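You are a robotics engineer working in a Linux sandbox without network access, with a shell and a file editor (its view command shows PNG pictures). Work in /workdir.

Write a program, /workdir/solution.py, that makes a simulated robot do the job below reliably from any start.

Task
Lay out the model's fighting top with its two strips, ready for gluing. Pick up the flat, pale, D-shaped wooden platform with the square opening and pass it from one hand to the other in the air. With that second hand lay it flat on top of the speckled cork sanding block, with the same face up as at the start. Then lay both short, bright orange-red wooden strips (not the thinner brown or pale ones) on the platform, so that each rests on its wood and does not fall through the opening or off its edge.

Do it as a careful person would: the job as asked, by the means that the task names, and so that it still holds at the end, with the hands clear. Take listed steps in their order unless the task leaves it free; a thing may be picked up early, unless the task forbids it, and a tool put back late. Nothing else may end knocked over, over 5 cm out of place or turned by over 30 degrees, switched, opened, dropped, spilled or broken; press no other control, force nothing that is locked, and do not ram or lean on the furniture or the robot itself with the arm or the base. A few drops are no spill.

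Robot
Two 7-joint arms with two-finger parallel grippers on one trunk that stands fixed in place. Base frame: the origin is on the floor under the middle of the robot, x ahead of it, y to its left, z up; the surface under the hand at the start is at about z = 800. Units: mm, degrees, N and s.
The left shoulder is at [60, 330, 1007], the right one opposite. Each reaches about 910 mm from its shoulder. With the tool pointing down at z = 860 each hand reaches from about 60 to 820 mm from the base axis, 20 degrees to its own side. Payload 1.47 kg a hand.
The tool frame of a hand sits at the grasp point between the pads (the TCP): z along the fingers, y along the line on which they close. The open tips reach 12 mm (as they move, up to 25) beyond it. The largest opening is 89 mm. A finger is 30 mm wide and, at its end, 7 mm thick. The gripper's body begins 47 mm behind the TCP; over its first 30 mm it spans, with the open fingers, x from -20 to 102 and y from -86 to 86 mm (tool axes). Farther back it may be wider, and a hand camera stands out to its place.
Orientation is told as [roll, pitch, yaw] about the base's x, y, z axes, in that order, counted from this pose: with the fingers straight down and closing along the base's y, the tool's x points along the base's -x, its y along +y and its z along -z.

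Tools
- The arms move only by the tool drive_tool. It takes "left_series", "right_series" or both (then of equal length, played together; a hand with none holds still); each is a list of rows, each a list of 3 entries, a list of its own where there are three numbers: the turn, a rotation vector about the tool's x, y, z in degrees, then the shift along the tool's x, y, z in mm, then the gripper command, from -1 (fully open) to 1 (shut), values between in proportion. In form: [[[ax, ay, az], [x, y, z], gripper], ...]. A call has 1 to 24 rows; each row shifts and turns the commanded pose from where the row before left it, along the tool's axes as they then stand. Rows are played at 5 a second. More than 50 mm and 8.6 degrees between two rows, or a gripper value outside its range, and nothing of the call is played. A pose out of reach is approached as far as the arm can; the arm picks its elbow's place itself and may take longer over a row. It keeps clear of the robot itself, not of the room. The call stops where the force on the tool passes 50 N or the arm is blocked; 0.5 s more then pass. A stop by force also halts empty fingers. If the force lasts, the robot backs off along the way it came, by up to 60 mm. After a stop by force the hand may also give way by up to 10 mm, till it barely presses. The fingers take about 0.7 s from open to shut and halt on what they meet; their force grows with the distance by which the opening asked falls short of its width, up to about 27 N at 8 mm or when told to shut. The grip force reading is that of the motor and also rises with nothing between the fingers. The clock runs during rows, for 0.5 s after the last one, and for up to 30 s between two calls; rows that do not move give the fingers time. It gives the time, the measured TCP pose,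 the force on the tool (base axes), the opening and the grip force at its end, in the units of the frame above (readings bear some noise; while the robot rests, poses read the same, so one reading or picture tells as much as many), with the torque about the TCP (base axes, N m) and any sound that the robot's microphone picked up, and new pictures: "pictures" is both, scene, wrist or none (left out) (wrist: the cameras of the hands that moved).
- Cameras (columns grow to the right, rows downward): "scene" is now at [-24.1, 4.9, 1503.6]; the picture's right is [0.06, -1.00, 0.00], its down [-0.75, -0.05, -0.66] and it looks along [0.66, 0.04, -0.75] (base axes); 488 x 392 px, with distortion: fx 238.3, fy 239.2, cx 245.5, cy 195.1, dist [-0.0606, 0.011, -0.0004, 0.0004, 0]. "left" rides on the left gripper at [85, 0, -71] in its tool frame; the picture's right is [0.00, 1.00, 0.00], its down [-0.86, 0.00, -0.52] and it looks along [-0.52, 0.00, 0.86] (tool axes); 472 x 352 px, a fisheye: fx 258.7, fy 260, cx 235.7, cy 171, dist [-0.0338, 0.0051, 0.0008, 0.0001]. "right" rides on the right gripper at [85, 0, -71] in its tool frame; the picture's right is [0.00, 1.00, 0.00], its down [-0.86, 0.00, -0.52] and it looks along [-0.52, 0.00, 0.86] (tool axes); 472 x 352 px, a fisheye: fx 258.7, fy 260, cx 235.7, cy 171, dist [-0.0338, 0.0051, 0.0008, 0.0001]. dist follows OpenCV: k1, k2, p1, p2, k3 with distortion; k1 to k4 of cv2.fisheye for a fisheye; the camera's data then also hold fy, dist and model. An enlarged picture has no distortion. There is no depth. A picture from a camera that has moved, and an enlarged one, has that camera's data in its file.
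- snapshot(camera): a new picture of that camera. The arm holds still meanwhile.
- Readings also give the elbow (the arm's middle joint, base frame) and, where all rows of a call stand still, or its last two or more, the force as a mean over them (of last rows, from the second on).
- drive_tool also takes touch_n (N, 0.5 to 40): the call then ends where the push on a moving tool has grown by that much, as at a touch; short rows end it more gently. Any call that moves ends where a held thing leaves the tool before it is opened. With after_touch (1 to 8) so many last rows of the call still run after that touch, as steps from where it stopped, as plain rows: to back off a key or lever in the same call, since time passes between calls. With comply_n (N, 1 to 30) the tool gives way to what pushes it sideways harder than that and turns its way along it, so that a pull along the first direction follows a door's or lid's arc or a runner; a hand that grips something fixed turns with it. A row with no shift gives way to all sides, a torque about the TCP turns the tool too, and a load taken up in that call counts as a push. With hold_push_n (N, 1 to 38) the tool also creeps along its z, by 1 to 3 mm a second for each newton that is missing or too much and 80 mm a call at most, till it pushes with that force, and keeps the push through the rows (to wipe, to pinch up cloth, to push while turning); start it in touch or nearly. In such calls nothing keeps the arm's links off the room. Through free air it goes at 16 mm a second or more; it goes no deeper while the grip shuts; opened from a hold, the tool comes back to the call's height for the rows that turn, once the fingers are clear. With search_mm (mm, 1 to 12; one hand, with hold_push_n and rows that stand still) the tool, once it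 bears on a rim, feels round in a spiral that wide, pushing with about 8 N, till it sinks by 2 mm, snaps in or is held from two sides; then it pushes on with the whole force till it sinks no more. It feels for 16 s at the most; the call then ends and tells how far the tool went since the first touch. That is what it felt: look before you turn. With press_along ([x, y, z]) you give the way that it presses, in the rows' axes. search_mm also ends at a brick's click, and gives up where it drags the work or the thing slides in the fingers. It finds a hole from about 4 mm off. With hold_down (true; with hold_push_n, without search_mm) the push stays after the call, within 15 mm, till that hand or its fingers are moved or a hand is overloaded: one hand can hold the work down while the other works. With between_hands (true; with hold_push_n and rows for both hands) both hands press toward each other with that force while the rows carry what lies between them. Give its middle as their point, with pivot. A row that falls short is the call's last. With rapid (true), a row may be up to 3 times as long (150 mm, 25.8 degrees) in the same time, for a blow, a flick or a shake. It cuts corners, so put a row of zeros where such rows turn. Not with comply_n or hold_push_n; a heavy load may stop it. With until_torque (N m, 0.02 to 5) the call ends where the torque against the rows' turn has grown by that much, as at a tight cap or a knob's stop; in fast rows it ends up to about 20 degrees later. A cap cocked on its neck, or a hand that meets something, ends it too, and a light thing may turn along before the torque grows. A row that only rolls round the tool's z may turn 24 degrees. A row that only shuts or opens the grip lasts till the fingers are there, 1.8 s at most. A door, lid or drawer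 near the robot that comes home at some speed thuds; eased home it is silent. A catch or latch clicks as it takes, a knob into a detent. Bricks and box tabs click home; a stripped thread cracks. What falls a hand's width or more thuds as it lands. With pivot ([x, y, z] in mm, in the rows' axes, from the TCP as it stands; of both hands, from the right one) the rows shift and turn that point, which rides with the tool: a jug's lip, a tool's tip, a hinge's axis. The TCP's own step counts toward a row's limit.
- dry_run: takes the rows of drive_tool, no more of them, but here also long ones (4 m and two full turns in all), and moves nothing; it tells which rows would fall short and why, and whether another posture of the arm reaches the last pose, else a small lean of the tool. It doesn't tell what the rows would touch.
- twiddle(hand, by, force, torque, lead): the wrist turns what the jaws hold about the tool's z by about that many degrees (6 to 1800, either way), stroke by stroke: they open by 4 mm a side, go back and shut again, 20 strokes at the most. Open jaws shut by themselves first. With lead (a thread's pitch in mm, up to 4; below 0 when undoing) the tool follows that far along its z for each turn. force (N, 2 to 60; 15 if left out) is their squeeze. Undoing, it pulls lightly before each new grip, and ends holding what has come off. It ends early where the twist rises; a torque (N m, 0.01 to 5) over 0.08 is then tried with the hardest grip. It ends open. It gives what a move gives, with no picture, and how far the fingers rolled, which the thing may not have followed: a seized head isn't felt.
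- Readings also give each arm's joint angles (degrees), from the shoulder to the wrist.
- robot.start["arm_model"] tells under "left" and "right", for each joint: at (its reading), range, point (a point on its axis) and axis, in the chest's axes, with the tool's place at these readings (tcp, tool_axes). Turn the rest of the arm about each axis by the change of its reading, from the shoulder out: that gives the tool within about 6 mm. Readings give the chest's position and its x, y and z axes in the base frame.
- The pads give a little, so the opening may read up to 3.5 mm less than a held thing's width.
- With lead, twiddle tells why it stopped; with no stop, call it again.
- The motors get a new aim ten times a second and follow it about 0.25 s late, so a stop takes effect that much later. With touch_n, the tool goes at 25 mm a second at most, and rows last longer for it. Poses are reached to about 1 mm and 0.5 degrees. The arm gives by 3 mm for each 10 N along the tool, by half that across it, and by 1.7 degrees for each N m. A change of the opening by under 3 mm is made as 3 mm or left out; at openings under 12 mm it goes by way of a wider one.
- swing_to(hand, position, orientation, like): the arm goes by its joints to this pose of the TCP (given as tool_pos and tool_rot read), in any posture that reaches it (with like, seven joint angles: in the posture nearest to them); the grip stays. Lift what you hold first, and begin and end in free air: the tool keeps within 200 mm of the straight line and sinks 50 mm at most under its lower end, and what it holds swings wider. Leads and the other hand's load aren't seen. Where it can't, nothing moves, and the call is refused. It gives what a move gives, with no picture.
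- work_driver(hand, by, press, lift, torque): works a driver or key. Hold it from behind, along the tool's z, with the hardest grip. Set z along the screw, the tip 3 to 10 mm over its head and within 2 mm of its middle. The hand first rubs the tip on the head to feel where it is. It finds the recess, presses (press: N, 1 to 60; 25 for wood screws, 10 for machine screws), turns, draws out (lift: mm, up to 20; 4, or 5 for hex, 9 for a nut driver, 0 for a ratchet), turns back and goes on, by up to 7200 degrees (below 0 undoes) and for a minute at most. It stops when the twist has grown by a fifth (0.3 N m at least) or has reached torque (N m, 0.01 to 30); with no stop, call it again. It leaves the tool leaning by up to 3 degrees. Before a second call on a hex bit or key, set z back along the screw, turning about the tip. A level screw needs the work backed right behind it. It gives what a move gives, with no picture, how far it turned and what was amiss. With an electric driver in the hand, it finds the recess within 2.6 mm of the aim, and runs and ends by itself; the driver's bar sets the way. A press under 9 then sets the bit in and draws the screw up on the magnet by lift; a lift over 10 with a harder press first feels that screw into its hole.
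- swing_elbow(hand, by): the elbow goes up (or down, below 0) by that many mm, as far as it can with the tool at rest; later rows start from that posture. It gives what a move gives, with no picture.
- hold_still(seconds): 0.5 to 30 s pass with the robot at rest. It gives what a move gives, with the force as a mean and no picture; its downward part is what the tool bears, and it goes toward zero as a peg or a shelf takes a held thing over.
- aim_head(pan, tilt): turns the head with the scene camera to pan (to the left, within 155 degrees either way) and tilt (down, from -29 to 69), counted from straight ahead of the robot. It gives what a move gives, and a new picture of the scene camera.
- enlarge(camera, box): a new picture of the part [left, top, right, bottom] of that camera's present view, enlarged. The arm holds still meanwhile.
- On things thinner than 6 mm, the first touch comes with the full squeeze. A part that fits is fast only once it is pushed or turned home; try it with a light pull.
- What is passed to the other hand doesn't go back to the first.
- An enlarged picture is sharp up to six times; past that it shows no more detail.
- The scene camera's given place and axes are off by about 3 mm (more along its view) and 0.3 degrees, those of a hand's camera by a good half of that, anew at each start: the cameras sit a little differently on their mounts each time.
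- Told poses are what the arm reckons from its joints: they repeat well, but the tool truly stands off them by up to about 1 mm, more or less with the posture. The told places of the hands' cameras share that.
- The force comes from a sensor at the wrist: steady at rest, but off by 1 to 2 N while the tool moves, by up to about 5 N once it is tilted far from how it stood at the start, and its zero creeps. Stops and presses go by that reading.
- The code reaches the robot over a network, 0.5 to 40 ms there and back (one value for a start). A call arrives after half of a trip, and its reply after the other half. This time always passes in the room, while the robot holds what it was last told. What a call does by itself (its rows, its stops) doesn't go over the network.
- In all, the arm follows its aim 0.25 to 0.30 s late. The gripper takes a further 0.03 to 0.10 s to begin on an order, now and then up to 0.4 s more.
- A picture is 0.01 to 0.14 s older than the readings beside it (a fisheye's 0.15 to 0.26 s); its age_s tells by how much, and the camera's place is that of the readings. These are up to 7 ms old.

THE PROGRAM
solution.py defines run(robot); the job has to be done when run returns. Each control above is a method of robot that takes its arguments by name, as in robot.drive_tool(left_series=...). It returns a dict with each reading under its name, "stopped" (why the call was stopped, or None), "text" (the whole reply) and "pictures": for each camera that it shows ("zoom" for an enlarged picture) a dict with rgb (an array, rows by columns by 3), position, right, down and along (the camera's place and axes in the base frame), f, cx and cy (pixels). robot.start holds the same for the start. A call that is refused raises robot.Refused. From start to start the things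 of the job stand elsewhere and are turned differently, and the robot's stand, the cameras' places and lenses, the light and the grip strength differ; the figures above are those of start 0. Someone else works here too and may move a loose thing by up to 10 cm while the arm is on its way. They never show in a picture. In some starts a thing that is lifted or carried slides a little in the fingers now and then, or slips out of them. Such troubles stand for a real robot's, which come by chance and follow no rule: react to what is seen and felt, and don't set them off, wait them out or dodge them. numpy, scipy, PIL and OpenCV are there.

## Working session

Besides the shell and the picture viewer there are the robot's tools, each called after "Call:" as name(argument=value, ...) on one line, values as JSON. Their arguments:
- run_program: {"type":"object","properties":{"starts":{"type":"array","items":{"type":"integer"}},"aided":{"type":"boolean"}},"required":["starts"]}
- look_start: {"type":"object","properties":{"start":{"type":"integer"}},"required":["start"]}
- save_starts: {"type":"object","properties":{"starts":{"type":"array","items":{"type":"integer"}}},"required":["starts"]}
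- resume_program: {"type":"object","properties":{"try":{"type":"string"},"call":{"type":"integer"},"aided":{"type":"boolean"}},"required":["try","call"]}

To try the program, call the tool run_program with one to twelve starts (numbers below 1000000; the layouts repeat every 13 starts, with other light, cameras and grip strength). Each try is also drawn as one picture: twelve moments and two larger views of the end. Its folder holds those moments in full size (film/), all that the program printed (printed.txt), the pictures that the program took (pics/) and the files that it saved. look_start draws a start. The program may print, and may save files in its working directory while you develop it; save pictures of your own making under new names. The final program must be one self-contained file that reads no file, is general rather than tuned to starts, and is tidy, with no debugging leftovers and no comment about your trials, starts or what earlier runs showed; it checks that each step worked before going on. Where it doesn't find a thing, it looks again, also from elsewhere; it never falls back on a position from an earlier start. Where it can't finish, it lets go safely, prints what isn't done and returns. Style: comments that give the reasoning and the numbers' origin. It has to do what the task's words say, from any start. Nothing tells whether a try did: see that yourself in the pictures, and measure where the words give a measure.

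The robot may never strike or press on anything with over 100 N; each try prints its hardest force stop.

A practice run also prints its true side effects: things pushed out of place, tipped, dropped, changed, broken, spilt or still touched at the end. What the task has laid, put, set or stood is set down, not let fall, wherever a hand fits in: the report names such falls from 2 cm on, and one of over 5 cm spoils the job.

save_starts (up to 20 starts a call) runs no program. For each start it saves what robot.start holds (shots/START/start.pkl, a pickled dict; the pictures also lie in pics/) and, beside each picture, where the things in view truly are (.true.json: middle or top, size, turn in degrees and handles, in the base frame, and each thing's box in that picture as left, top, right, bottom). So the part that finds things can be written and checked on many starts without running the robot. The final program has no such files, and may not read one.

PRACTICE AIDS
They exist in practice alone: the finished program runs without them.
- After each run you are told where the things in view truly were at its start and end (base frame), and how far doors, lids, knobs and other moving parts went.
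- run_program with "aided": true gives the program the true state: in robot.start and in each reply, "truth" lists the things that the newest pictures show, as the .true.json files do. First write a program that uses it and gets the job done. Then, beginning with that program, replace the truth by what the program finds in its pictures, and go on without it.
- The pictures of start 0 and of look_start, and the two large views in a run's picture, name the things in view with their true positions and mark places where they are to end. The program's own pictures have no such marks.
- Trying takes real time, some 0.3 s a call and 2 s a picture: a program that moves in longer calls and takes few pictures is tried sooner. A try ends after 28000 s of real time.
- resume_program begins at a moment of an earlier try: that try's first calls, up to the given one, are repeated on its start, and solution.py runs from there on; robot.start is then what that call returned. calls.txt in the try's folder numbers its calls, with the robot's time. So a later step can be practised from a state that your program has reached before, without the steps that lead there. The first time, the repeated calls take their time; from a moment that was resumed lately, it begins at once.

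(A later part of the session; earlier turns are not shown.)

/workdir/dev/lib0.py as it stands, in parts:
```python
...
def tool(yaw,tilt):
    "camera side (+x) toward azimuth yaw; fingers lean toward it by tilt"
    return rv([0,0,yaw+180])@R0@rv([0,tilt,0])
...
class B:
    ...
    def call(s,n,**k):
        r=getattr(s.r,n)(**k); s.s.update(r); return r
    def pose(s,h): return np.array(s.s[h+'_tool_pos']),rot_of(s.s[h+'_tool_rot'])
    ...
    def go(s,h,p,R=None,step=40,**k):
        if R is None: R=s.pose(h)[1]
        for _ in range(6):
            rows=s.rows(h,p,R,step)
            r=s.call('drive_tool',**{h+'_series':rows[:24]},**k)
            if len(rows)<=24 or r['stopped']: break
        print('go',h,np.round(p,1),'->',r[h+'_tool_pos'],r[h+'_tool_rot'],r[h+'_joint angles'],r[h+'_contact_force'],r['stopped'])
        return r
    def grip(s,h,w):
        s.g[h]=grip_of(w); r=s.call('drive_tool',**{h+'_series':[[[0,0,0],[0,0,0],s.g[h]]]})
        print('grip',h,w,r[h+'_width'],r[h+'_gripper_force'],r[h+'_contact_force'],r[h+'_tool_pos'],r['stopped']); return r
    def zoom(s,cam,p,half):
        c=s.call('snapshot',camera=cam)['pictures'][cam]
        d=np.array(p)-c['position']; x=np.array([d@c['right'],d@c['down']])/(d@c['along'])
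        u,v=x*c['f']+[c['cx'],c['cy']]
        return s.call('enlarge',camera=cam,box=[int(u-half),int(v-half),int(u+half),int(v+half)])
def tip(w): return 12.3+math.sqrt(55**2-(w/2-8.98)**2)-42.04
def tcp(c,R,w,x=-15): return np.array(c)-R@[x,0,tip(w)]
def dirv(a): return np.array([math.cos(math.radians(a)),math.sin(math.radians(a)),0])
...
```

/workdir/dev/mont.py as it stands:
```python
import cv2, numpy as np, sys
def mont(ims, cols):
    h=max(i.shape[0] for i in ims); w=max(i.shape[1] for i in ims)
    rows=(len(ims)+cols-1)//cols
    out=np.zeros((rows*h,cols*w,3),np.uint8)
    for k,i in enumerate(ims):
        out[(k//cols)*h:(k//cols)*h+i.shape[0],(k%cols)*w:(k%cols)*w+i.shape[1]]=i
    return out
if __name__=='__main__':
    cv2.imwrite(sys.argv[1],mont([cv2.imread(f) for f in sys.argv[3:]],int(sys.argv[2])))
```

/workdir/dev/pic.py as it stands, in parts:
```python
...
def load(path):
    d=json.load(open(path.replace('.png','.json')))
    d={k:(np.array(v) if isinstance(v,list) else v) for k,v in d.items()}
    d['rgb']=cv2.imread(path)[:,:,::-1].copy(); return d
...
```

```bash
cd /workdir; for s in 10 23 3; do echo == $s; grep -E "^RES|^grip left (47|51|52|0)|TOUCH|stopped in row [0-9]+ .*force" runs/007_start$s/printed.txt | sed -E 's/stopped in row.*//; s/\[(-?[0-9.]+, ){6}-?[0-9.]+\]//' | awk '/^go/{if(!g)print; g=1; next} /^RES/{print; getline; g=0; next} {print}' | cut -c1-230; done
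```

```text
== 10
go left [749.3  94.8 822.4] -> [749.7, 94.6, 827.6] [0.0, 58.3, -175.9]  [0.3, 0.9, 0.4] 
grip left 47 54.1 22.2 [1.0, -0.3, 2.4] [749.3, 94.2, 828.8] None
RES 21 47 [(54.1, 21.9), (54.1, 21.4), (54.1, 21.5), (54.1, 21.6), (54.1, 22.0), (54.1, 21.6), (54.1, 21.3), (54.1, 22.3)] [781.0, 97.0, 805.0] -86.0 [780.0, 98.0, 811.0] -86.0 0
go left [748.3  95.8 822.4] -> [748.8, 95.8, 828.0] [-0.2, 57.9, -176.1]  [0.0, 1.0, 0.7] 
grip left 51.5 51.2 0.3 [-0.4, 1.6, 1.5] [748.3, 96.4, 827.9] 
RES 21 51.5 [(51.2, 0.1), (51.2, 0.1), (51.2, 0.1), (51.2, 0.1), (51.2, 0.0), (51.2, 0.2), (51.2, 0.0), (51.2, 0.0)] [780.0, 98.0, 805.0] -86.0 [792.0, 98.0, 805.0] -104.0 0
go left [768.  104.  822.4] -> [767.7, 103.5, 829.1] [-0.5, 58.2, 165.6]  [0.5, 1.2, 0.6] 
grip left 47 47.7 0.6 [0.1, 1.1, 2.8] [767.9, 103.6, 831.0] None
RES 14 47 [(47.2, 0.0), (47.2, 0.0), (47.2, 0.0), (47.2, 0.0), (47.2, 0.1), (47.2, 0.1), (47.2, 0.0), (47.2, 0.1)] [792.0, 98.0, 805.0] -104.0 [794.0, 100.0, 805.0] -107.0 0
go left [770.3 107.2 822.4] -> [770.6, 106.5, 829.5] [-0.3, 57.8, 162.8]  [-0.2, 0.9, 0.4] 
grip left 52.5 53.6 2.6 [-0.1, 1.2, 1.3] [770.5, 106.5, 829.9] None
RES 14 52.5 [(52.5, 0.1), (52.5, 0.1), (52.5, 0.1), (52.5, 0.2), (52.5, 0.1), (52.5, 0.1), (52.5, 0.0), (52.5, 0.1)] [794.0, 100.0, 805.0] -107.0 [794.0, 100.0, 805.0] -108.0 0
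go left [768.8 109.  822.4] -> [769.1, 108.7, 829.7] [-0.2, 57.9, 160.8]  [0.0, 0.8, 0.4] 
grip left 0 0.0 22.1 [0.8, 0.2, 2.2] [769.4, 107.8, 831.4] None
RES 17 0 [(0.0, 20.3), (0.0, 20.7), (0.0, 20.8), (0.0, 20.6), (0.0, 20.1), (0.0, 20.5), (0.0, 20.1), (0.0, 20.4)] [795.0, 100.0, 805.0] -109.0 [798.0, 106.0, 805.0] -112.0 0
go left [784.5 103.4 822.4] -> [784.2, 102.8, 829.4] [-0.3, 58.1, 166.6]  [0.1, 0.8, 0.7] 
grip left 0 0.0 22.3 [-1.4, 0.3, 2.7] [784.4, 102.2, 831.4] None
RES 0 0 [(0.0, 21.6), (0.0, 21.6), (0.0, 22.1), (0.0, 21.7), (0.0, 22.1), (0.0, 21.6), (0.0, 21.4), (0.0, 22.0)] [795.0, 101.0, 805.0] -103.0 [799.0, 110.0, 805.0] -103.0 0
go left [765.1 105.1 822.4] -> [765.1, 104.6, 826.2] [0.0, 58.0, 167.5]  [0.4, 0.9, 0.5] 
grip left 47 53.6 22.3 [-0.1, 0.8, 2.2] [764.8, 105.6, 827.8] None
RES 21 47 [(53.6, 21.8), (53.6, 21.8), (53.6, 21.6), (48.0, 0.0), (48.0, 0.0), (48.0, 0.0), (48.0, 0.1), (48.0, 0.0)] [796.0, 98.0, 805.0] -103.0 [808.0, 91.0, 805.0] -130.0 0
== 23
go left [749.3  94.8 822.4] -> [749.3, 94.6, 828.0] [-0.3, 58.0, -176.2]  [0.6, -0.1, 0.8] 
grip left 47 48.0 2.2 [-0.7, -0.3, 2.6] [748.5, 94.1, 829.2] None
RES 21 47 [(46.8, 0.1), (46.8, 0.1), (46.8, 0.1), (46.8, 0.1), (46.8, 0.1), (46.8, 0.1), (46.8, 0.0), (46.8, 0.0)] [781.0, 97.0, 805.0] -86.0 [788.0, 96.0, 805.0] -101.0 0
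go left [757.8 102.1 822.4] -> [757.6, 101.8, 826.5] [0.0, 57.9, 169.1]  [0.4, 0.0, 0.7] 
grip left 51.5 51.1 0.1 [1.1, 1.3, 3.1] [758.3, 103.0, 827.9] 
RES 21 51.5 [(51.6, 0.0), (51.6, 0.0), (51.6, 0.1), (51.6, 0.1), (51.6, 0.0), (51.6, 0.0), (51.6, 0.0), (51.6, 0.0)] [789.0, 96.0, 805.0] -101.0 [799.0, 92.0, 805.0] -118.0 0
go left [777.1 103.6 822.4] -> [776.7, 103.9, 829.0] [0.1, 58.0, 152.3]  [0.3, 0.3, 0.9] 
grip left 47 54.8 20.5 [0.3, 0.0, -0.1] [776.7, 103.8, 828.9] None
RES 14 47 [(54.8, 21.2), (54.8, 21.1), (54.8, 20.8), (54.8, 21.0), (54.8, 20.6), (54.8, 20.1), (54.8, 20.5), (54.8, 20.3)] [799.0, 92.0, 805.0] -118.0 [800.0, 92.0, 812.0] -119.0 0
go left [778.4 104.  822.4] -> [778.2, 103.7, 826.0] [0.0, 58.0, 150.7]  [0.5, -0.2, 0.8] 
grip left 52.5 54.8 7.9 [-0.2, -0.2, 2.9] [778.2, 103.7, 827.6] None
RES 14 52.5 [(54.8, 18.3), (54.8, 18.8), (54.8, 17.8), (54.8, 17.8), (54.8, 18.6), (54.8, 18.6), (54.8, 18.3), (54.8, 18.6)] [800.0, 92.0, 805.0] -119.0 [801.0, 92.0, 811.0] -120.0 0
go left [777.  105.9 822.4] -> [776.8, 106.0, 828.8] [0.2, 58.2, 150.3]  [0.1, -0.1, 1.0] 
grip left 0 54.4 27.9 [0.0, 0.0, 0.2] [776.7, 106.3, 828.6] None
RES 17 0 [(54.4, 27.8), (54.4, 27.9), (54.4, 27.9), (54.4, 28.0), (54.4, 28.2), (54.4, 28.1), (54.4, 28.0), (54.4, 27.4)] [801.0, 92.0, 805.0] -120.0 [802.0, 93.0, 813.0] -120.0 0
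go left [792.7  98.4 822.4] -> [793.1, 98.5, 826.3] [-0.1, 57.7, 150.0]  [0.2, 0.1, 0.6] 
grip left 0 56.4 26.7 [0.4, -0.5, 2.6] [792.9, 98.5, 827.4] None
RES 0 0 [(56.4, 26.8), (56.4, 26.2), (56.4, 25.9), (56.4, 26.1), (56.4, 27.1), (56.4, 27.1), (56.4, 26.6), (56.4, 26.9)] [802.0, 93.0, 805.0] -120.0 [802.0, 93.0, 811.0] -120.0 0
go left [775.5 107.9 822.4] -> [775.7, 107.1, 828.9] [-0.1, 58.0, 150.0]  [0.3, -0.5, 1.0] 
grip left 47 53.5 16.6 [0.3, -0.3, 0.0] [775.4, 108.5, 829.6] None
RES 21 47 [(53.5, 16.7), (53.5, 16.5), (53.5, 16.5), (53.5, 16.6), (53.5, 16.2), (53.5, 16.8), (53.5, 17.1), (53.5, 16.4)] [803.0, 92.0, 805.0] -120.0 [804.0, 93.0, 814.0] -121.0 0
== 3
go left [749.3  94.8 822.4] -> [749.7, 94.3, 827.8] [-0.1, 58.1, -176.3]  [-0.1, -0.3, 0.1] 
grip left 47 46.8 0.3 [-0.5, -0.3, 1.1] [749.5, 94.2, 828.1] None
RES 21 47 [(46.8, 0.2), (46.8, 0.1), (46.8, 0.1), (46.8, 0.1), (46.8, 0.0), (46.8, 0.0), (46.8, 0.1), (46.8, 0.2)] [781.0, 97.0, 805.0] -86.0 [795.0, 96.0, 805.0] -99.0 0
go left [763.6 101.  822.4] -> [764.4, 101.4, 826.4] [-0.1, 58.3, 170.7]  [0.1, 0.0, 0.5] 
grip left 51.5 53.8 7.7 [-0.2, 0.1, 2.6] [764.1, 101.0, 827.4] None
RES 21 51.5 [(53.8, 18.4), (53.8, 17.9), (53.8, 18.2), (53.8, 18.7), (53.8, 17.7), (53.8, 18.3), (53.8, 18.3), (53.8, 18.3)] [795.0, 96.0, 805.0] -99.0 [796.0, 98.0, 811.0] -100.0 0
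go left [770.6 101.3 822.4] -> [771.5, 100.4, 826.3] [0.0, 57.9, 170.0]  [0.0, -0.4, 0.6] 
grip left 47 55.4 27.7 [-0.2, -0.4, 2.7] [771.0, 100.8, 827.6] None
RES 14 47 [(55.4, 27.3), (55.4, 27.3), (55.4, 26.6), (55.4, 27.2), (55.4, 27.1), (55.4, 27.1), (55.4, 27.2), (55.4, 27.4)] [795.0, 97.0, 805.0] -100.0 [795.0, 97.0, 811.0] -100.0 0
go left [769.6 102.3 822.4] -> [769.8, 102.4, 826.4] [0.0, 58.0, 170.1]  [0.0, -0.2, 0.4] 
grip left 52.5 55.0 8.3 [-0.2, 0.1, 2.8] [770.0, 102.2, 827.6] None
RES 14 52.5 [(55.0, 18.6), (55.0, 18.1), (55.0, 18.7), (55.0, 18.3), (55.0, 18.1), (55.0, 17.7), (55.0, 18.2), (55.0, 18.2)] [794.0, 98.0, 805.0] -100.0 [794.0, 99.0, 811.0] -101.0 0
go left [767.8 104.3 822.4] -> [767.6, 104.4, 826.7] [0.0, 57.6, 168.8]  [0.3, -0.2, 0.8] 
grip left 0 54.2 27.2 [-0.2, -0.1, 2.6] [767.9, 104.3, 827.7] None
RES 17 0 [(54.2, 28.1), (54.2, 27.5), (54.2, 27.7), (54.2, 27.7), (54.2, 27.8), (54.2, 27.9), (54.2, 27.6), (54.2, 27.6)] [795.0, 99.0, 805.0] -101.0 [796.0, 100.0, 812.0] -101.0 0
go left [785.4 102.1 822.4] -> [785.4, 102.1, 828.7] [0.0, 58.3, 169.4]  [0.1, -0.1, 0.2] 
grip left 0 56.6 27.5 [-0.2, 0.0, 0.0] [785.3, 101.6, 829.8] None
RES 0 0 [(56.6, 28.0), (56.6, 27.9), (56.6, 27.6), (56.6, 28.4), (56.6, 27.4), (56.6, 28.2), (56.6, 27.8), (56.6, 27.7)] [796.0, 100.0, 805.0] -101.0 [796.0, 99.0, 814.0] -101.0 0
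go left [763.8 106.1 822.4] -> [764.5, 105.6, 826.4] [0.0, 58.2, 169.0]  [0.2, -0.3, 0.6] 
grip left 47 53.8 21.6 [-0.7, -0.4, 2.5] [764.4, 105.7, 827.9] None
RES 21 47 [(53.8, 21.9), (53.8, 20.9), (53.8, 21.7), (53.8, 21.5), (53.8, 22.0), (53.8, 21.6), (53.8, 21.8), (53.8, 22.2)] [795.0, 100.0, 805.0] -101.0 [795.0, 101.0, 811.0] -101.0 0
```

```bash
cd /workdir; cat >> dev/lib0.py <<'E'
def T(b,name='fighting top',near=None):
    L=[t for t in b.s.get('truth',[]) if t['name']==name]
    if near is not None: L.sort(key=lambda t:np.linalg.norm(np.array(t['centre'])-near))
    return L[0] if L else None
def ts(t): return None if t is None else (t['centre'],t['yaw'],t['tilt'],t['foot_top_z'])
def wait(b,n=2,h='left'): return b.call('drive_tool',**{h+'_series':[[[0,0,0],[0,0,0],b.g[h]]]*n})
E
cat dev/lib0.py > solution.py; cat >> solution.py <<'E'
import time
def run(robot):
    t0=time.time()
    b=B(robot)
    b.go('right',[450,-300,1000],tool(90,0))
    b.go('left',[500,200,1000],tool(-90,0))
    b.go('left',[650,150,950],tool(-86,40))
    b.grip('left',81)
    b.go('left',[731,110,880],tool(-86,58)); b.call('snapshot',camera='left')
    for TT,u,h in ((58,10,0),(58,10,1.0),(58,10,1.7),(58,10,2.3),(58,-7,0),(58,-11,0),(58,24,0),(30,0,0),(30,0,1.0),(30,0,1.7),(30,0,2.3),(40,0,0)):
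        t=T(b); az=t['yaw']; P=np.array(t['centre']); P[2]=803
        RA=tool(az,TT); c=P+u*dirv(az)
        b.go('left',tcp(c+12*Z,RA,73.5),RA)
        b.go('left',tcp(c-4*Z,RA,73.5),RA,step=2.5,touch_n=2); wait(b)
        p0=b.pose('left')[0]; ext=(tip(73.7)-tip(81))*RA[2,2]
        if h: b.go('left',p0+(h-ext)*Z,RA); wait(b)
        p1=b.pose('left')[0]
        r=b.grip('left',69); r=wait(b)
        w1=(r['left_width'],r['left_gripper_force'],r['left_contact_force'][2],r['left_tool_pos'][2]); 
        b.go('left',b.pose('left')[0]+8*Z,step=4)
        r=b.call('hold_still',seconds=3)
        print('RES',TT,u,h,'touch',p0[2],'at',p1[2],w1,r['left_width'],ts(t),ts(T(b)),round(time.time()-t0),r['t'])
        if TT==40: break
        b.go('left',p1)
        b.grip('left',81)
        b.go('left',p1+12*Z)
    K=np.array([432,45,830.]); RA=tool(-33,40)
    b.go('left',b.pose('left')[0]+60*Z)
    b.go('left',tcp(K+25*Z,RA,73.5),RA); b.call('snapshot',camera='left')
    b.go('left',tcp(K+3*Z,RA,73.5),RA)
    for k in range(10):
        b.go('left',b.pose('left')[0]-1.5*Z); r=wait(b,3); print('RES push',r['left_tool_pos'],r['left_contact_force'],r['left_width'],r['left_gripper_force'],ts(T(b)))
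    b.grip('left',85); b.go('left',b.pose('left')[0]+60*Z)
    print('RES',time.time()-t0)
E
```

```text
(no output)
```

Call:
run_program(starts=[1], aided=true)

```text
start 1: the program ran to its end; ended at 208 s after 161 calls; force stops 0; side effects: none; picture: runs/008_start1/film.png
truly, at the start (base frame, mm): fighting top middle [731.0, 97.0, 805.0], turned -86.0 degrees; sanding block middle [432.0, 45.0, 815.0], turned 147.0 degrees; notched trestletree middle [782.0, -160.0, 805.0], turned 97.0 degrees; notched trestletree middle [550.0, -52.0, 802.0], turned -150.0 degrees; pin vice middle [671.0, 191.0, 810.0], turned -22.0 degrees; glue tube middle [698.0, 206.0, 807.0], turned -141.0 degrees; walnut batten middle [691.0, 37.0, 804.0], turned -129.0 degrees; marker cap middle [705.0, 276.0, 807.0], turned 156.0 degrees; nail file middle [732.0, 149.0, 805.0], turned -12.0 degrees; steel rule middle [711.0, 270.0, 803.0], turned 151.0 degrees; black bottle cap middle [739.0, 175.0, 807.0], turned -90.0 degrees; paper scrap middle [745.0, 198.0, 804.0], its own corners [[720.0, 210.0, 803.0], [724.0, 163.0, 803.0], [784.0, 188.0, 804.0], [765.0, 219.0, 806.0]], 100% lying open; empty zip bag middle [746.0, -20.0, 804.0], its own corners [[724.0, 56.0, 804.0], [679.0, -71.0, 804.0], [766.0, -102.0, 804.0], [811.0, 24.0, 804.0]], 100% lying open; lime strip middle [756.0, 232.0, 804.0], turned 151.0 degrees; flat marker middle [757.0, 253.0, 807.0], turned 156.0 degrees; narrow lime strip middle [774.0, 215.0, 804.0], turned 151.0 degrees
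truly, at the end (base frame, mm): fighting top middle [434.0, 44.0, 832.0], turned -32.0 degrees; sanding block middle [432.0, 45.0, 815.0], turned 147.0 degrees; notched trestletree middle [782.0, -160.0, 805.0], turned 97.0 degrees; notched trestletree middle [550.0, -52.0, 802.0], turned -150.0 degrees; walnut batten middle [691.0, 36.0, 804.0], turned -131.0 degrees; wood chip middle [686.0, 127.0, 804.0], turned -159.0 degrees; pin vice middle [671.0, 191.0, 810.0], turned -22.0 degrees; wood chip middle [702.0, 132.0, 804.0], turned -57.0 degrees; glue tube cap middle [686.0, 221.0, 810.0], turned -141.0 degrees; glue tube middle [698.0, 206.0, 807.0], turned -141.0 degrees; cotton rag middle [690.0, -398.0, 801.0], its own corners [[614.0, -344.0, 801.0], [615.0, -346.0, 803.0], [765.0, -348.0, 802.0], [764.0, -347.0, 801.0]], 52% lying open; nail file middle [732.0, 149.0, 805.0], turned -12.0 degrees; empty zip bag middle [746.0, -20.0, 804.0], its own corners [[724.0, 56.0, 804.0], [679.0, -71.0, 804.0], [766.0, -102.0, 804.0], [811.0, 24.0, 804.0]], 100% lying open; black bottle cap middle [739.0, 175.0, 807.0], turned -90.0 degrees; paper scrap middle [745.0, 198.0, 804.0], its own corners [[720.0, 210.0, 803.0], [724.0, 163.0, 803.0], [784.0, 188.0, 804.0], [765.0, 219.0, 806.0]], 100% lying open; marker cap middle [705.0, 276.0, 807.0], turned 156.0 degrees
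truly, parts that move: drill switch turns from -12 (shut) to 12 (open) degrees: -12 at the start, -12 to -12 on the way, -12 at the end
, 835.0], -32.0, 2, [832.0, 837.0])
go left [432.4  45.  854.1] -> [432.8, 44.7, 853.5] [0.3, 40.0, 147.5] [96.4, 10.2, -53.2, 133.1, 159.5, -1.6, -145.7] [-0.8, 0.0, -0.3] None
RES push [432.8, 44.8, 853.4] [-0.3, 0.2, -0.7] 74.0 16.4 ([434.0, 44.0, 832.0], -32.0, 1, [830.0, 835.0])
go left [432.8  44.8 851.9] -> [432.8, 44.7, 853.0] [0.2, 40.0, 147.4] [96.4, 10.4, -53.1, 133.1, 159.5, -1.5, -145.7] [-0.6, 0.3, 0.7] None
RES push [432.8, 44.8, 853.0] [-0.5, -0.1, 0.8] 74.0 16.4 ([434.0, 44.0, 832.0], -32.0, 0, [830.0, 834.0])
go left [432.8  44.8 851.5] -> [433.0, 44.7, 852.6] [0.1, 40.0, 147.4] [96.4, 10.5, -53.1, 133.1, 159.5, -1.5, -145.6] [-1.8, 0.4, 4.8] None
RES push [433.1, 44.6, 852.6] [-1.6, 0.6, 4.6] 74.0 17.0 ([434.0, 44.0, 832.0], -32.0, 0, [830.0, 833.0])
go left [433.1  44.6 851.1] -> [432.9, 44.5, 852.3] [0.2, 40.1, 147.4] [99.2, 11.0, -55.3, 133.6, 156.2, -1.0, -141.4] [-1.4, 1.2, 6.6] None
RES push [433.0, 44.5, 852.3] [-1.1, 1.1, 6.6] 74.0 16.8 ([434.0, 44.0, 832.0], -32.0, 0, [830.0, 833.0])
go left [433.   44.5 850.8] -> [433.0, 44.5, 852.2] [0.3, 40.3, 147.5] [99.3, 11.0, -55.4, 133.7, 156.3, -0.8, -141.4] [-0.9, 0.8, 8.6] None
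RES push [433.0, 44.5, 852.2] [-1.0, 0.7, 8.6] 74.0 16.7 ([434.0, 44.0, 832.0], -32.0, 0, [830.0, 833.0])
go left [433.   44.5 850.7] -> [433.1, 44.4, 850.1] [0.4, 40.3, 147.6] [102.2, 12.1, -57.6, 134.4, 152.5, 0.1, -136.2] [-0.8, 0.4, 9.9] None
RES push [433.1, 44.4, 850.2] [-0.9, 0.4, 10.0] 74.0 17.3 ([434.0, 44.0, 832.0], -32.0, 0, [830.0, 833.0])
go left [433.1  44.4 848.7] -> [433.1, 44.2, 849.6] [0.4, 40.3, 147.6] [102.1, 12.2, -57.4, 134.4, 152.4, 0.3, -136.0] [-1.3, 0.9, 11.0] None
RES push [433.1, 44.2, 849.4] [-1.3, 0.8, 11.3] 74.0 17.0 ([434.0, 44.0, 832.0], -32.0, 0, [830.0, 833.0])
go left [433.1  44.2 847.9] -> [433.4, 44.1, 848.2] [0.2, 40.4, 147.2] [102.0, 12.5, -57.4, 134.5, 152.3, 0.6, -136.1] [-1.5, 0.9, 11.3] None
RES push [433.4, 44.1, 848.2] [-1.5, 0.7, 11.7] 74.0 17.0 ([434.0, 44.0, 832.0], -32.0, 0, [830.0, 833.0])
go left [433.4  44.1 846.7] -> [433.6, 43.9, 846.9] [0.1, 40.4, 147.0] [101.9, 12.8, -57.3, 134.5, 152.2, 1.0, -136.0] [-2.2, 1.1, 12.8] None
RES push [433.6, 44.0, 846.6] [-1.9, 0.9, 12.5] 74.0 17.1 ([434.0, 43.0, 832.0], -32.0, 0, [830.0, 833.0])
grip left 85 85.2 0.1 [-0.4, 0.2, -0.7] [433.4, 44.3, 846.5] None
go left [433.4  44.3 906.5] -> [432.3, 44.4, 901.7] [0.1, 40.4, 147.0] [124.5, 4.2, -80.3, 130.8, 156.0, -9.7, -145.0] [-0.2, -0.1, -1.0] None
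RES 271.6530375480652
```

```bash
cd /workdir; grep RES runs/008_start1/printed.txt
```

```text
RES 58 10 0 touch 824.0 at 824.0 (74.0, 14.5, 2.0, 825.3) 74.0 ([731.0, 97.0, 805.0], -86.0, 0, [803.0, 806.0]) ([731.0, 97.0, 812.0], -86.0, 0, [810.0, 813.0]) 24 23.6
RES 58 10 1.0 touch 824.0 at 825.8 (74.0, 18.8, -0.7, 825.9) 74.0 ([731.0, 97.0, 805.0], -86.0, 0, [803.0, 806.0]) ([731.0, 96.0, 812.0], -85.0, 0, [811.0, 814.0]) 43 38.4
RES 58 10 1.7 touch 823.9 at 826.4 (74.0, 16.0, -0.9, 826.5) 74.0 ([731.0, 97.0, 805.0], -85.0, 0, [803.0, 806.0]) ([731.0, 97.0, 813.0], -85.0, 0, [811.0, 815.0]) 62 53.5
RES 58 10 2.3 touch 823.9 at 827.2 (69.6, 0.4, 1.6, 828.9) 69.2 ([731.0, 97.0, 805.0], -85.0, 0, [803.0, 806.0]) ([732.0, 97.0, 805.0], -84.0, 0, [803.0, 806.0]) 76 67.9
RES 58 -7 0 touch 824.0 at 824.0 (73.2, 18.3, 1.9, 825.5) 73.2 ([732.0, 97.0, 805.0], -84.0, 0, [803.0, 806.0]) ([732.0, 95.0, 811.0], -84.0, 0, [809.0, 813.0]) 92 80.7
RES 58 -11 0 touch 824.1 at 824.1 (72.4, 18.3, 2.3, 825.4) 72.4 ([732.0, 95.0, 805.0], -84.0, 0, [803.0, 806.0]) ([733.0, 95.0, 811.0], -84.0, 0, [809.0, 813.0]) 109 93.6
RES 58 24 0 touch 823.9 at 823.9 (74.0, 16.6, 2.0, 825.3) 74.0 ([733.0, 95.0, 805.0], -84.0, 0, [803.0, 806.0]) ([733.0, 94.0, 811.0], -84.0, 0, [810.0, 813.0]) 128 108.7
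RES 30 0 0 touch 824.0 at 824.0 (74.0, 13.4, 2.3, 826.2) 74.0 ([733.0, 93.0, 805.0], -84.0, 0, [803.0, 806.0]) ([732.0, 92.0, 811.0], -84.0, 0, [809.0, 812.0]) 148 123.0
RES 30 0 1.0 touch 823.9 at 827.0 (74.0, 18.7, -0.5, 827.3) 74.0 ([732.0, 92.0, 805.0], -84.0, 0, [803.0, 806.0]) ([731.0, 92.0, 812.0], -84.0, 0, [811.0, 814.0]) 169 137.6
RES 30 0 1.7 touch 823.8 at 827.8 (74.0, 16.2, -0.1, 827.8) 74.0 ([731.0, 92.0, 805.0], -84.0, 0, [803.0, 806.0]) ([731.0, 92.0, 812.0], -84.0, 0, [811.0, 814.0]) 190 153.0
RES 30 0 2.3 touch 823.8 at 828.0 (74.0, 16.1, -0.5, 828.0) 74.0 ([731.0, 91.0, 805.0], -84.0, 1, [803.0, 808.0]) ([730.0, 91.0, 814.0], -84.0, 1, [811.0, 816.0]) 210 168.1
RES 40 0 0 touch 824.5 at 824.5 (74.0, 14.1, 2.8, 826.3) 74.0 ([730.0, 91.0, 805.0], -84.0, 1, [803.0, 808.0]) ([730.0, 90.0, 811.0], -84.0, 1, [809.0, 814.0]) 230 181.6
RES push [432.4, 45.0, 855.6] [-0.4, 0.2, -0.4] 74.0 16.7 ([433.0, 44.0, 835.0], -32.0, 2, [832.0, 837.0])
RES push [432.8, 44.8, 853.4] [-0.3, 0.2, -0.7] 74.0 16.4 ([434.0, 44.0, 832.0], -32.0, 1, [830.0, 835.0])
RES push [432.8, 44.8, 853.0] [-0.5, -0.1, 0.8] 74.0 16.4 ([434.0, 44.0, 832.0], -32.0, 0, [830.0, 834.0])
RES push [433.1, 44.6, 852.6] [-1.6, 0.6, 4.6] 74.0 17.0 ([434.0, 44.0, 832.0], -32.0, 0, [830.0, 833.0])
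RES push [433.0, 44.5, 852.3] [-1.1, 1.1, 6.6] 74.0 16.8 ([434.0, 44.0, 832.0], -32.0, 0, [830.0, 833.0])
RES push [433.0, 44.5, 852.2] [-1.0, 0.7, 8.6] 74.0 16.7 ([434.0, 44.0, 832.0], -32.0, 0, [830.0, 833.0])
RES push [433.1, 44.4, 850.2] [-0.9, 0.4, 10.0] 74.0 17.3 ([434.0, 44.0, 832.0], -32.0, 0, [830.0, 833.0])
RES push [433.1, 44.2, 849.4] [-1.3, 0.8, 11.3] 74.0 17.0 ([434.0, 44.0, 832.0], -32.0, 0, [830.0, 833.0])
RES push [433.4, 44.1, 848.2] [-1.5, 0.7, 11.7] 74.0 17.0 ([434.0, 44.0, 832.0], -32.0, 0, [830.0, 833.0])
RES push [433.6, 44.0, 846.6] [-1.9, 0.9, 12.5] 74.0 17.1 ([434.0, 43.0, 832.0], -32.0, 0, [830.0, 833.0])
RES 271.6530375480652
```

```bash
cd /workdir; cat dev/lib0.py > solution.py; cat >> solution.py <<'E'
def run(robot):
    b=B(robot); N='notched trestletree'; h='right'
    b.go(h,[500,-200,1000],tool(90,0))
    b.go(h,[600,-200,950],tool(7,30))
    b.grip(h,61)
    b.go(h,[770,-160,880],tool(7,40)); b.zoom(h,[782,-160,803],50); b.call('snapshot',camera=h)
    S=np.array([782,-160,805.])
    for TT,off,w in ((15,4,51.5),(25,2,51.5),(35,1,51.5),(45,0,51.5),(55,-1,51.5),(45,1.5,51.5),(45,-1.5,51.5),(35,3,51.5),(35,-1,51.5),(35,1,49),(45,0,49),(25,2,49),(35,1,44)):
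        t=T(b,N,S); az=(t['yaw'])%180-90; S=np.array(t['centre']); P=S.copy(); P[2]=803
        RA=tool(az,TT); c=P-off*dirv(az)
        b.go(h,tcp(c+10*Z,RA,54),RA)
        b.go(h,tcp(c-4*Z,RA,54),RA,step=2.5,touch_n=2); wait(b,h=h)
        p1=b.pose(h)[0]; corner=p1+b.pose(h)[1]@[-15,0,tip(54)]
        r=b.grip(h,w); r=wait(b,h=h)
        w1=(r[h+'_width'],r[h+'_gripper_force'],r[h+'_contact_force'][2],r[h+'_tool_pos'][2]); 
        b.go(h,b.pose(h)[0]+8*Z,step=4)
        r=b.call('hold_still',seconds=2)
        print('RES',TT,off,w,'touch',p1[2],np.round(corner-P,1),w1,r[h+'_width'],ts(t),ts(T(b,N,S)))
        b.go(h,p1+1*Z)
        b.grip(h,61)
        b.go(h,p1+10*Z)
E
```

```text
(no output)
```

Call:
run_program(starts=[1], aided=true)

```text
start 1: the program ran to its end; ended at 169 s after 137 calls; force stops 0; side effects: none; picture: runs/009_start1/film.png
truly, at the start (base frame, mm): fighting top middle [731.0, 97.0, 805.0], turned -86.0 degrees; sanding block middle [432.0, 45.0, 815.0], turned 147.0 degrees; notched trestletree middle [782.0, -160.0, 805.0], turned 97.0 degrees; notched trestletree middle [550.0, -52.0, 802.0], turned -150.0 degrees; pin vice middle [671.0, 191.0, 810.0], turned -22.0 degrees; glue tube middle [698.0, 206.0, 807.0], turned -141.0 degrees; walnut batten middle [691.0, 37.0, 804.0], turned -129.0 degrees; marker cap middle [705.0, 276.0, 807.0], turned 156.0 degrees; nail file middle [732.0, 149.0, 805.0], turned -12.0 degrees; steel rule middle [711.0, 270.0, 803.0], turned 151.0 degrees; black bottle cap middle [739.0, 175.0, 807.0], turned -90.0 degrees; paper scrap middle [745.0, 198.0, 804.0], its own corners [[720.0, 210.0, 803.0], [724.0, 163.0, 803.0], [784.0, 188.0, 804.0], [765.0, 219.0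, 806.0]], 100% lying open; empty zip bag middle [746.0, -20.0, 804.0], its own corners [[724.0, 56.0, 804.0], [679.0, -71.0, 804.0], [766.0, -102.0, 804.0], [811.0, 24.0, 804.0]], 100% lying open; lime strip middle [756.0, 232.0, 804.0], turned 151.0 degrees; flat marker middle [757.0, 253.0, 807.0], turned 156.0 degrees; narrow lime strip middle [774.0, 215.0, 804.0], turned 151.0 degrees
truly, at the end (base frame, mm): fighting top middle [731.0, 97.0, 805.0], turned -86.0 degrees; sanding block middle [432.0, 45.0, 815.0], turned 147.0 degrees; notched trestletree middle [717.0, -134.0, 805.0], turned 120.0 degrees; notched trestletree middle [550.0, -52.0, 802.0], turned -150.0 degrees; empty zip bag middle [746.0, -20.0, 804.0], its own corners [[724.0, 56.0, 804.0], [679.0, -71.0, 804.0], [766.0, -102.0, 804.0], [811.0, 24.0, 804.0]], 100% lying open; walnut batten middle [691.0, 37.0, 804.0], turned -129.0 degrees; cutting mat middle [835.0, 50.0, 801.0], turned -90.0 degrees; lime cheek blank middle [941.0, -190.0, 808.0], turned -20.0 degrees; mast cap blank middle [950.0, -110.0, 806.0], turned -75.0 degrees; cotton rag middle [690.0, -398.0, 801.0], its own corners [[614.0, -344.0, 801.0], [615.0, -346.0, 803.0], [765.0, -348.0, 802.0], [764.0, -347.0, 801.0]], 52% lying open; spare crosstree middle [938.0, -25.0, 804.0], turned -96.0 degrees; wood chip middle [686.0, 127.0, 804.0], turned -159.0 degrees; wood chip middle [702.0, 132.0, 804.0], turned -57.0 degrees; crosstree middle [846.0, 109.0, 804.0], turned -50.0 degrees; nail file middle [732.0, 149.0, 805.0], turned -12.0 degrees; short walnut batten middle [928.0, 70.0, 804.0], turned -82.0 degrees
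truly, parts that move: drill switch turns from -12 (shut) to 12 (open) degrees: -12 at the start, -12 to -12 on the way, -12 at the end; drill quill slides from 0 (shut) to 30 (open) mm: -0 at the start, -0 to -0 on the way, -0 at the end; drill chuck turns from 0 (shut) to 360 (open) degrees: 0 at the start, 0 to 0 on the way, 0 at the end
, -13.8, -29.9] [0.5, -1.1, -0.2] None
go right [ 717.  -149.   839.5] -> [717.4, -149.7, 840.1] [-0.1, 25.1, -152.9] [10.8, 35.1, 4.5, 99.2, 8.3, 21.5, -20.3] [0.1, -0.4, 0.0] None
go right [ 717.  -149.   825.5] -> [716.9, -149.1, 828.4] [0.0, 25.2, -152.9] [10.7, 36.3, 4.7, 99.5, 8.3, 19.9, -20.4] [0.0, -0.9, 0.2] stopped in row 6 (right hand): the force on the tool changed by as much as was asked; the commanded pose now lies on the row's line, as far along as the tool got
grip right 49 45.6 2.6 [-0.2, -3.2, 5.4] [717.6, -150.5, 832.1] None
go right [ 717.7 -150.5  840.1] -> [717.2, -148.6, 835.9] [-0.2, 24.7, -153.3] [11.0, 35.7, 4.3, 98.9, 8.1, 21.7, -19.7] [0.3, -0.7, 0.1] stopped in row 2 (right hand): the held thing left the tool; the commanded pose is now the measured one
RES 25 2 49 touch 828.5 [-2.  -0.7 -1. ] (45.6, 2.2, 5.4, 832.1) 48.8 ([715.0, -150.0, 805.0], 117.0, 0, [803.0, 806.0]) ([713.0, -143.0, 805.0], 115.0, 0, [803.0, 806.0])
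go right [ 716.9 -148.9  829.5] -> [717.6, -148.9, 831.6] [-0.3, 24.8, -153.3] [10.9, 36.2, 4.5, 98.9, 8.2, 21.0, -19.9] [0.2, -0.9, 2.3] None
grip right 61 60.8 0.0 [0.4, -0.7, -0.1] [717.1, -149.0, 829.6] None
go right [ 716.9 -148.9  838.5] -> [716.7, -149.0, 838.5] [-0.3, 24.8, -153.3] [10.9, 35.3, 4.4, 99.1, 8.2, 21.7, -19.8] [0.3, -0.7, -0.1] None
go right [ 711.7 -143.6  839.8] -> [711.3, -143.2, 840.4] [-0.1, 35.0, -154.9] [7.2, 33.6, 10.2, 108.6, 12.2, 3.9, -23.1] [0.4, -0.7, -0.1] None
go right [ 711.7 -143.6  825.8] -> [711.9, -143.7, 828.9] [0.0, 34.8, -154.9] [7.0, 35.0, 10.3, 108.4, 12.1, 2.8, -23.3] [0.3, -1.1, 0.4] stopped in row 6 (right hand): the force on the tool changed by as much as was asked; the commanded pose now lies on the row's line, as far along as the tool got
grip right 44 44.4 0.3 [0.1, -2.4, 3.2] [712.2, -145.1, 830.9] None
go right [ 712.2 -145.1  838.9] -> [711.8, -144.6, 836.3] [0.2, 34.8, -155.0] [7.6, 34.0, 9.6, 108.7, 12.0, 3.5, -22.8] [0.3, -1.1, 0.1] None
RES 35 1 44 touch 828.9 [-0.6 -0.4 -0.9] (44.4, 0.3, 3.3, 830.9) 44.4 ([713.0, -143.0, 805.0], 115.0, 0, [803.0, 806.0]) ([717.0, -134.0, 805.0], 120.0, 0, [803.0, 806.0])
go right [ 712.  -143.6  829.9] -> [712.1, -143.2, 831.3] [0.2, 34.9, -155.0] [7.6, 34.7, 9.8, 108.5, 12.0, 2.8, -22.8] [0.3, -1.2, 1.0] None
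grip right 61 61.2 0.0 [0.3, -0.7, 0.2] [712.0, -143.4, 830.3] None
go right [ 712.  -143.6  838.9] -> [711.9, -143.5, 838.2] [0.2, 34.9, -155.0] [7.8, 33.8, 9.5, 108.5, 11.9, 3.7, -22.6] [0.3, -0.9, -0.2] None
```

Call:
save_starts(starts=[13,14,15,16,17,18,19,20,21,22,23,24,25,26,27,28,29,30,31,32])

```text
shots/13: start.pkl, pics/000_scene.true.json, pics/000_right.true.json, pics/000_left.true.json
shots/14: start.pkl, pics/000_scene.true.json, pics/000_right.true.json, pics/000_left.true.json
shots/15: start.pkl, pics/000_scene.true.json, pics/000_right.true.json, pics/000_left.true.json
shots/16: start.pkl, pics/000_scene.true.json, pics/000_right.true.json, pics/000_left.true.json
shots/17: start.pkl, pics/000_scene.true.json, pics/000_right.true.json, pics/000_left.true.json
shots/18: start.pkl, pics/000_scene.true.json, pics/000_right.true.json, pics/000_left.true.json
shots/19: start.pkl, pics/000_scene.true.json, pics/000_right.true.json, pics/000_left.true.json
shots/20: start.pkl, pics/000_scene.true.json, pics/000_right.true.json, pics/000_left.true.json
shots/21: start.pkl, pics/000_scene.true.json, pics/000_right.true.json, pics/000_left.true.json
shots/22: start.pkl, pics/000_scene.true.json, pics/000_right.true.json, pics/000_left.true.json
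shots/23: start.pkl, pics/000_scene.true.json, pics/000_right.true.json, pics/000_left.true.json
shots/24: start.pkl, pics/000_scene.true.json, pics/000_right.true.json, pics/000_left.true.json
shots/25: start.pkl, pics/000_scene.true.json, pics/000_right.true.json, pics/000_left.true.json
shots/26: start.pkl, pics/000_scene.true.json, pics/000_right.true.json, pics/000_left.true.json
shots/27: start.pkl, pics/000_scene.true.json, pics/000_right.true.json, pics/000_left.true.json
shots/28: start.pkl, pics/000_scene.true.json, pics/000_right.true.json, pics/000_left.true.json
shots/29: start.pkl, pics/000_scene.true.json, pics/000_right.true.json, pics/000_left.true.json
shots/30: start.pkl, pics/000_scene.true.json, pics/000_right.true.json, pics/000_left.true.json
shots/31: start.pkl, pics/000_scene.true.json, pics/000_right.true.json, pics/000_left.true.json
shots/32: start.pkl, pics/000_scene.true.json, pics/000_right.true.json, pics/000_left.true.json
```

Call:
save_starts(starts=[33,34,35,36,37,38,39,40,41,42,43,44,45,46,47,48,49,50,51,52])

```text
shots/33: start.pkl, pics/000_scene.true.json, pics/000_right.true.json, pics/000_left.true.json
shots/34: start.pkl, pics/000_scene.true.json, pics/000_right.true.json, pics/000_left.true.json
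shots/35: start.pkl, pics/000_scene.true.json, pics/000_right.true.json, pics/000_left.true.json
shots/36: start.pkl, pics/000_scene.true.json, pics/000_right.true.json, pics/000_left.true.json
shots/37: start.pkl, pics/000_scene.true.json, pics/000_right.true.json, pics/000_left.true.json
shots/38: start.pkl, pics/000_scene.true.json, pics/000_right.true.json, pics/000_left.true.json
shots/39: start.pkl, pics/000_scene.true.json, pics/000_right.true.json, pics/000_left.true.json
shots/40: start.pkl, pics/000_scene.true.json, pics/000_right.true.json, pics/000_left.true.json
shots/41: start.pkl, pics/000_scene.true.json, pics/000_right.true.json, pics/000_left.true.json
shots/42: start.pkl, pics/000_scene.true.json, pics/000_right.true.json, pics/000_left.true.json
shots/43: start.pkl, pics/000_scene.true.json, pics/000_right.true.json, pics/000_left.true.json
shots/44: start.pkl, pics/000_scene.true.json, pics/000_right.true.json, pics/000_left.true.json
shots/45: start.pkl, pics/000_scene.true.json, pics/000_right.true.json, pics/000_left.true.json
shots/46: start.pkl, pics/000_scene.true.json, pics/000_right.true.json, pics/000_left.true.json
shots/47: start.pkl, pics/000_scene.true.json, pics/000_right.true.json, pics/000_left.true.json
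shots/48: start.pkl, pics/000_scene.true.json, pics/000_right.true.json, pics/000_left.true.json
shots/49: start.pkl, pics/000_scene.true.json, pics/000_right.true.json, pics/000_left.true.json
shots/50: start.pkl, pics/000_scene.true.json, pics/000_right.true.json, pics/000_left.true.json
shots/51: start.pkl, pics/000_scene.true.json, pics/000_right.true.json, pics/000_left.true.json
shots/52: start.pkl, pics/000_scene.true.json, pics/000_right.true.json, pics/000_left.true.json
```

```bash
cd /workdir; grep RES runs/009_start1/printed.txt; python3 -c "
import json,glob,pickle
for s in (7,20,33,46,0,13,26,39,9,22,35,48):
    seen={}
    for f in sorted(glob.glob(f'shots/{s}/pics/*.true.json')):
        for t in json.load(open(f))['things']:
            if t['name'] in('fighting top','sanding block','notched trestletree'): seen[str((t['name'][:5],t['centre'][:2],t['yaw']))]=1
    d=pickle.load(open(f'shots/{s}/start.pkl','rb'))
    print(s,sorted(seen),d['left_tool_pos'],d['head pan, tilt'])
"; python3 dev/mont.py dev/m1.png 2 runs/009_start1/pics/*zoom.png runs/009_start1/pics/00[1-9]_right.png
```

```text
RES 15 4 51.5 touch 827.3 [-3.9 -0.6 -1. ] (52.4, 0.8, 2.5, 828.6) 52.0 ([782.0, -160.0, 805.0], 97.0, 0, [803.0, 806.0]) ([720.0, -165.0, 805.0], 119.0, 0, [803.0, 806.0])
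RES 25 2 51.5 touch 828.2 [-1.7 -1.2 -1.3] (54.0, 18.4, 2.5, 829.8) 54.0 ([720.0, -165.0, 805.0], 119.0, 0, [803.0, 806.0]) ([719.0, -166.0, 811.0], 119.0, 0, [810.0, 813.0])
RES 35 1 51.5 touch 828.7 [-1.9 -0.3 -1.1] (53.6, 17.6, 2.6, 830.4) 53.6 ([719.0, -165.0, 805.0], 119.0, 0, [803.0, 806.0]) ([719.0, -165.0, 811.0], 119.0, 1, [809.0, 813.0])
RES 45 0 51.5 touch 828.6 [ 0.4  0.1 -0.7] (53.6, 16.8, 2.6, 829.8) 53.6 ([717.0, -164.0, 805.0], 119.0, 0, [803.0, 806.0]) ([718.0, -163.0, 812.0], 119.0, 0, [810.0, 813.0])
RES 55 -1 51.5 touch 827.5 [ 1.5  0.3 -0.5] (54.0, 16.8, 2.7, 828.3) 54.0 ([718.0, -163.0, 805.0], 119.0, 0, [803.0, 806.0]) ([718.0, -163.0, 812.0], 119.0, 0, [810.0, 814.0])
RES 45 1.5 51.5 touch 828.3 [-1.6 -0.3 -1. ] (54.0, 18.3, 2.6, 829.6) 54.0 ([719.0, -163.0, 805.0], 119.0, 0, [803.0, 806.0]) ([719.0, -162.0, 812.0], 120.0, 0, [810.0, 814.0])
RES 45 -1.5 51.5 touch 828.6 [ 0.8  1.1 -0.7] (53.2, 15.7, 2.7, 829.6) 51.6 ([719.0, -162.0, 805.0], 120.0, 0, [803.0, 806.0]) ([717.0, -158.0, 805.0], 120.0, 0, [803.0, 806.0])
RES 35 3 51.5 touch 829.0 [-2.2 -1.1 -0.8] (51.2, 0.7, 0.6, 830.2) 51.2 ([717.0, -158.0, 805.0], 120.0, 0, [803.0, 806.0]) ([716.0, -152.0, 805.0], 116.0, 0, [803.0, 806.0])
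RES 35 -1 51.5 touch 829.0 [ 1.2  1.2 -0.8] (53.2, 17.1, 2.4, 830.0) 53.6 ([716.0, -152.0, 805.0], 116.0, 0, [803.0, 806.0]) ([715.0, -151.0, 811.0], 116.0, 0, [810.0, 813.0])
RES 35 1 49 touch 829.1 [-0.3 -0.2 -0.7] (53.6, 15.7, 2.5, 830.1) 53.6 ([716.0, -152.0, 805.0], 116.0, 0, [803.0, 806.0]) ([716.0, -152.0, 811.0], 116.0, 1, [810.0, 813.0])
RES 45 0 49 touch 828.7 [-0.2  0.  -0.6] (49.6, 0.0, 0.0, 831.9) 49.6 ([716.0, -152.0, 805.0], 116.0, 0, [803.0, 806.0]) ([715.0, -150.0, 805.0], 117.0, 0, [803.0, 806.0])
RES 25 2 49 touch 828.5 [-2.  -0.7 -1. ] (45.6, 2.2, 5.4, 832.1) 48.8 ([715.0, -150.0, 805.0], 117.0, 0, [803.0, 806.0]) ([713.0, -143.0, 805.0], 115.0, 0, [803.0, 806.0])
RES 35 1 44 touch 828.9 [-0.6 -0.4 -0.9] (44.4, 0.3, 3.3, 830.9) 44.4 ([713.0, -143.0, 805.0], 115.0, 0, [803.0, 806.0]) ([717.0, -134.0, 805.0], 120.0, 0, [803.0, 806.0])
7 ["('fight', [731.0, 97.0], -86.0)", "('notch', [356.0, 127.0], -83.0)", "('sandi', [511.0, 12.0], 5.0)"] [413.3, 207.8, 1071.8] [-1.6, 51.3]
20 ["('fight', [731.0, 97.0], -86.0)", "('notch', [356.0, 127.0], -83.0)", "('sandi', [511.0, 12.0], 5.0)"] [435.8, 241.3, 1060.6] [18.7, 61.5]
33 ["('fight', [731.0, 97.0], -86.0)", "('notch', [356.0, 127.0], -83.0)", "('sandi', [511.0, 12.0], 5.0)"] [348.6, 178.5, 1105.9] [5.3, 55.7]
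46 ["('fight', [731.0, 97.0], -86.0)", "('notch', [356.0, 127.0], -83.0)", "('sandi', [511.0, 12.0], 5.0)"] [414.7, 205.1, 1049.7] [-2.3, 42.5]
0 ["('fight', [822.0, 140.0], 86.0)", "('notch', [413.0, 328.0], 162.0)", "('notch', [732.0, -151.0], -131.0)", "('sandi', [507.0, 55.0], 39.0)"] [380.4, 263.9, 1080.6] [3.6, 48.9]
13 ["('fight', [822.0, 140.0], 86.0)", "('notch', [413.0, 328.0], 162.0)", "('notch', [732.0, -151.0], -131.0)", "('sandi', [507.0, 55.0], 39.0)"] [405.4, 223.3, 1042.4] [19.6, 43.8]
26 ["('fight', [822.0, 140.0], 86.0)", "('notch', [413.0, 328.0], 162.0)", "('notch', [732.0, -151.0], -131.0)", "('sandi', [507.0, 55.0], 39.0)"] [481.6, 316.6, 1045.6] [17.7, 46.0]
39 ["('fight', [822.0, 140.0], 86.0)", "('notch', [413.0, 328.0], 162.0)", "('notch', [732.0, -151.0], -131.0)", "('sandi', [507.0, 55.0], 39.0)"] [383.1, 259.9, 1103.5] [18.6, 51.2]
9 ["('fight', [483.0, 621.0], -41.0)", "('notch', [123.0, 467.0], 171.0)", "('notch', [786.0, 495.0], -158.0)", "('sandi', [374.0, 303.0], 90.0)"] [185.3, 710.2, 1014.7] [56.0, 51.8]
22 ["('fight', [483.0, 621.0], -41.0)", "('notch', [123.0, 467.0], 171.0)", "('notch', [786.0, 495.0], -158.0)", "('sandi', [374.0, 303.0], 90.0)"] [383.4, 513.5, 1087.9] [41.5, 45.6]
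35 ["('fight', [483.0, 621.0], -41.0)", "('notch', [123.0, 467.0], 171.0)", "('notch', [786.0, 495.0], -158.0)", "('sandi', [374.0, 303.0], 90.0)"] [359.1, 520.0, 1115.7] [31.0, 53.6]
48 ["('fight', [483.0, 621.0], -41.0)", "('notch', [123.0, 467.0], 171.0)", "('notch', [786.0, 495.0], -158.0)", "('sandi', [374.0, 303.0], 90.0)"] [329.2, 505.2, 1053.4] [54.5, 43.1]
```

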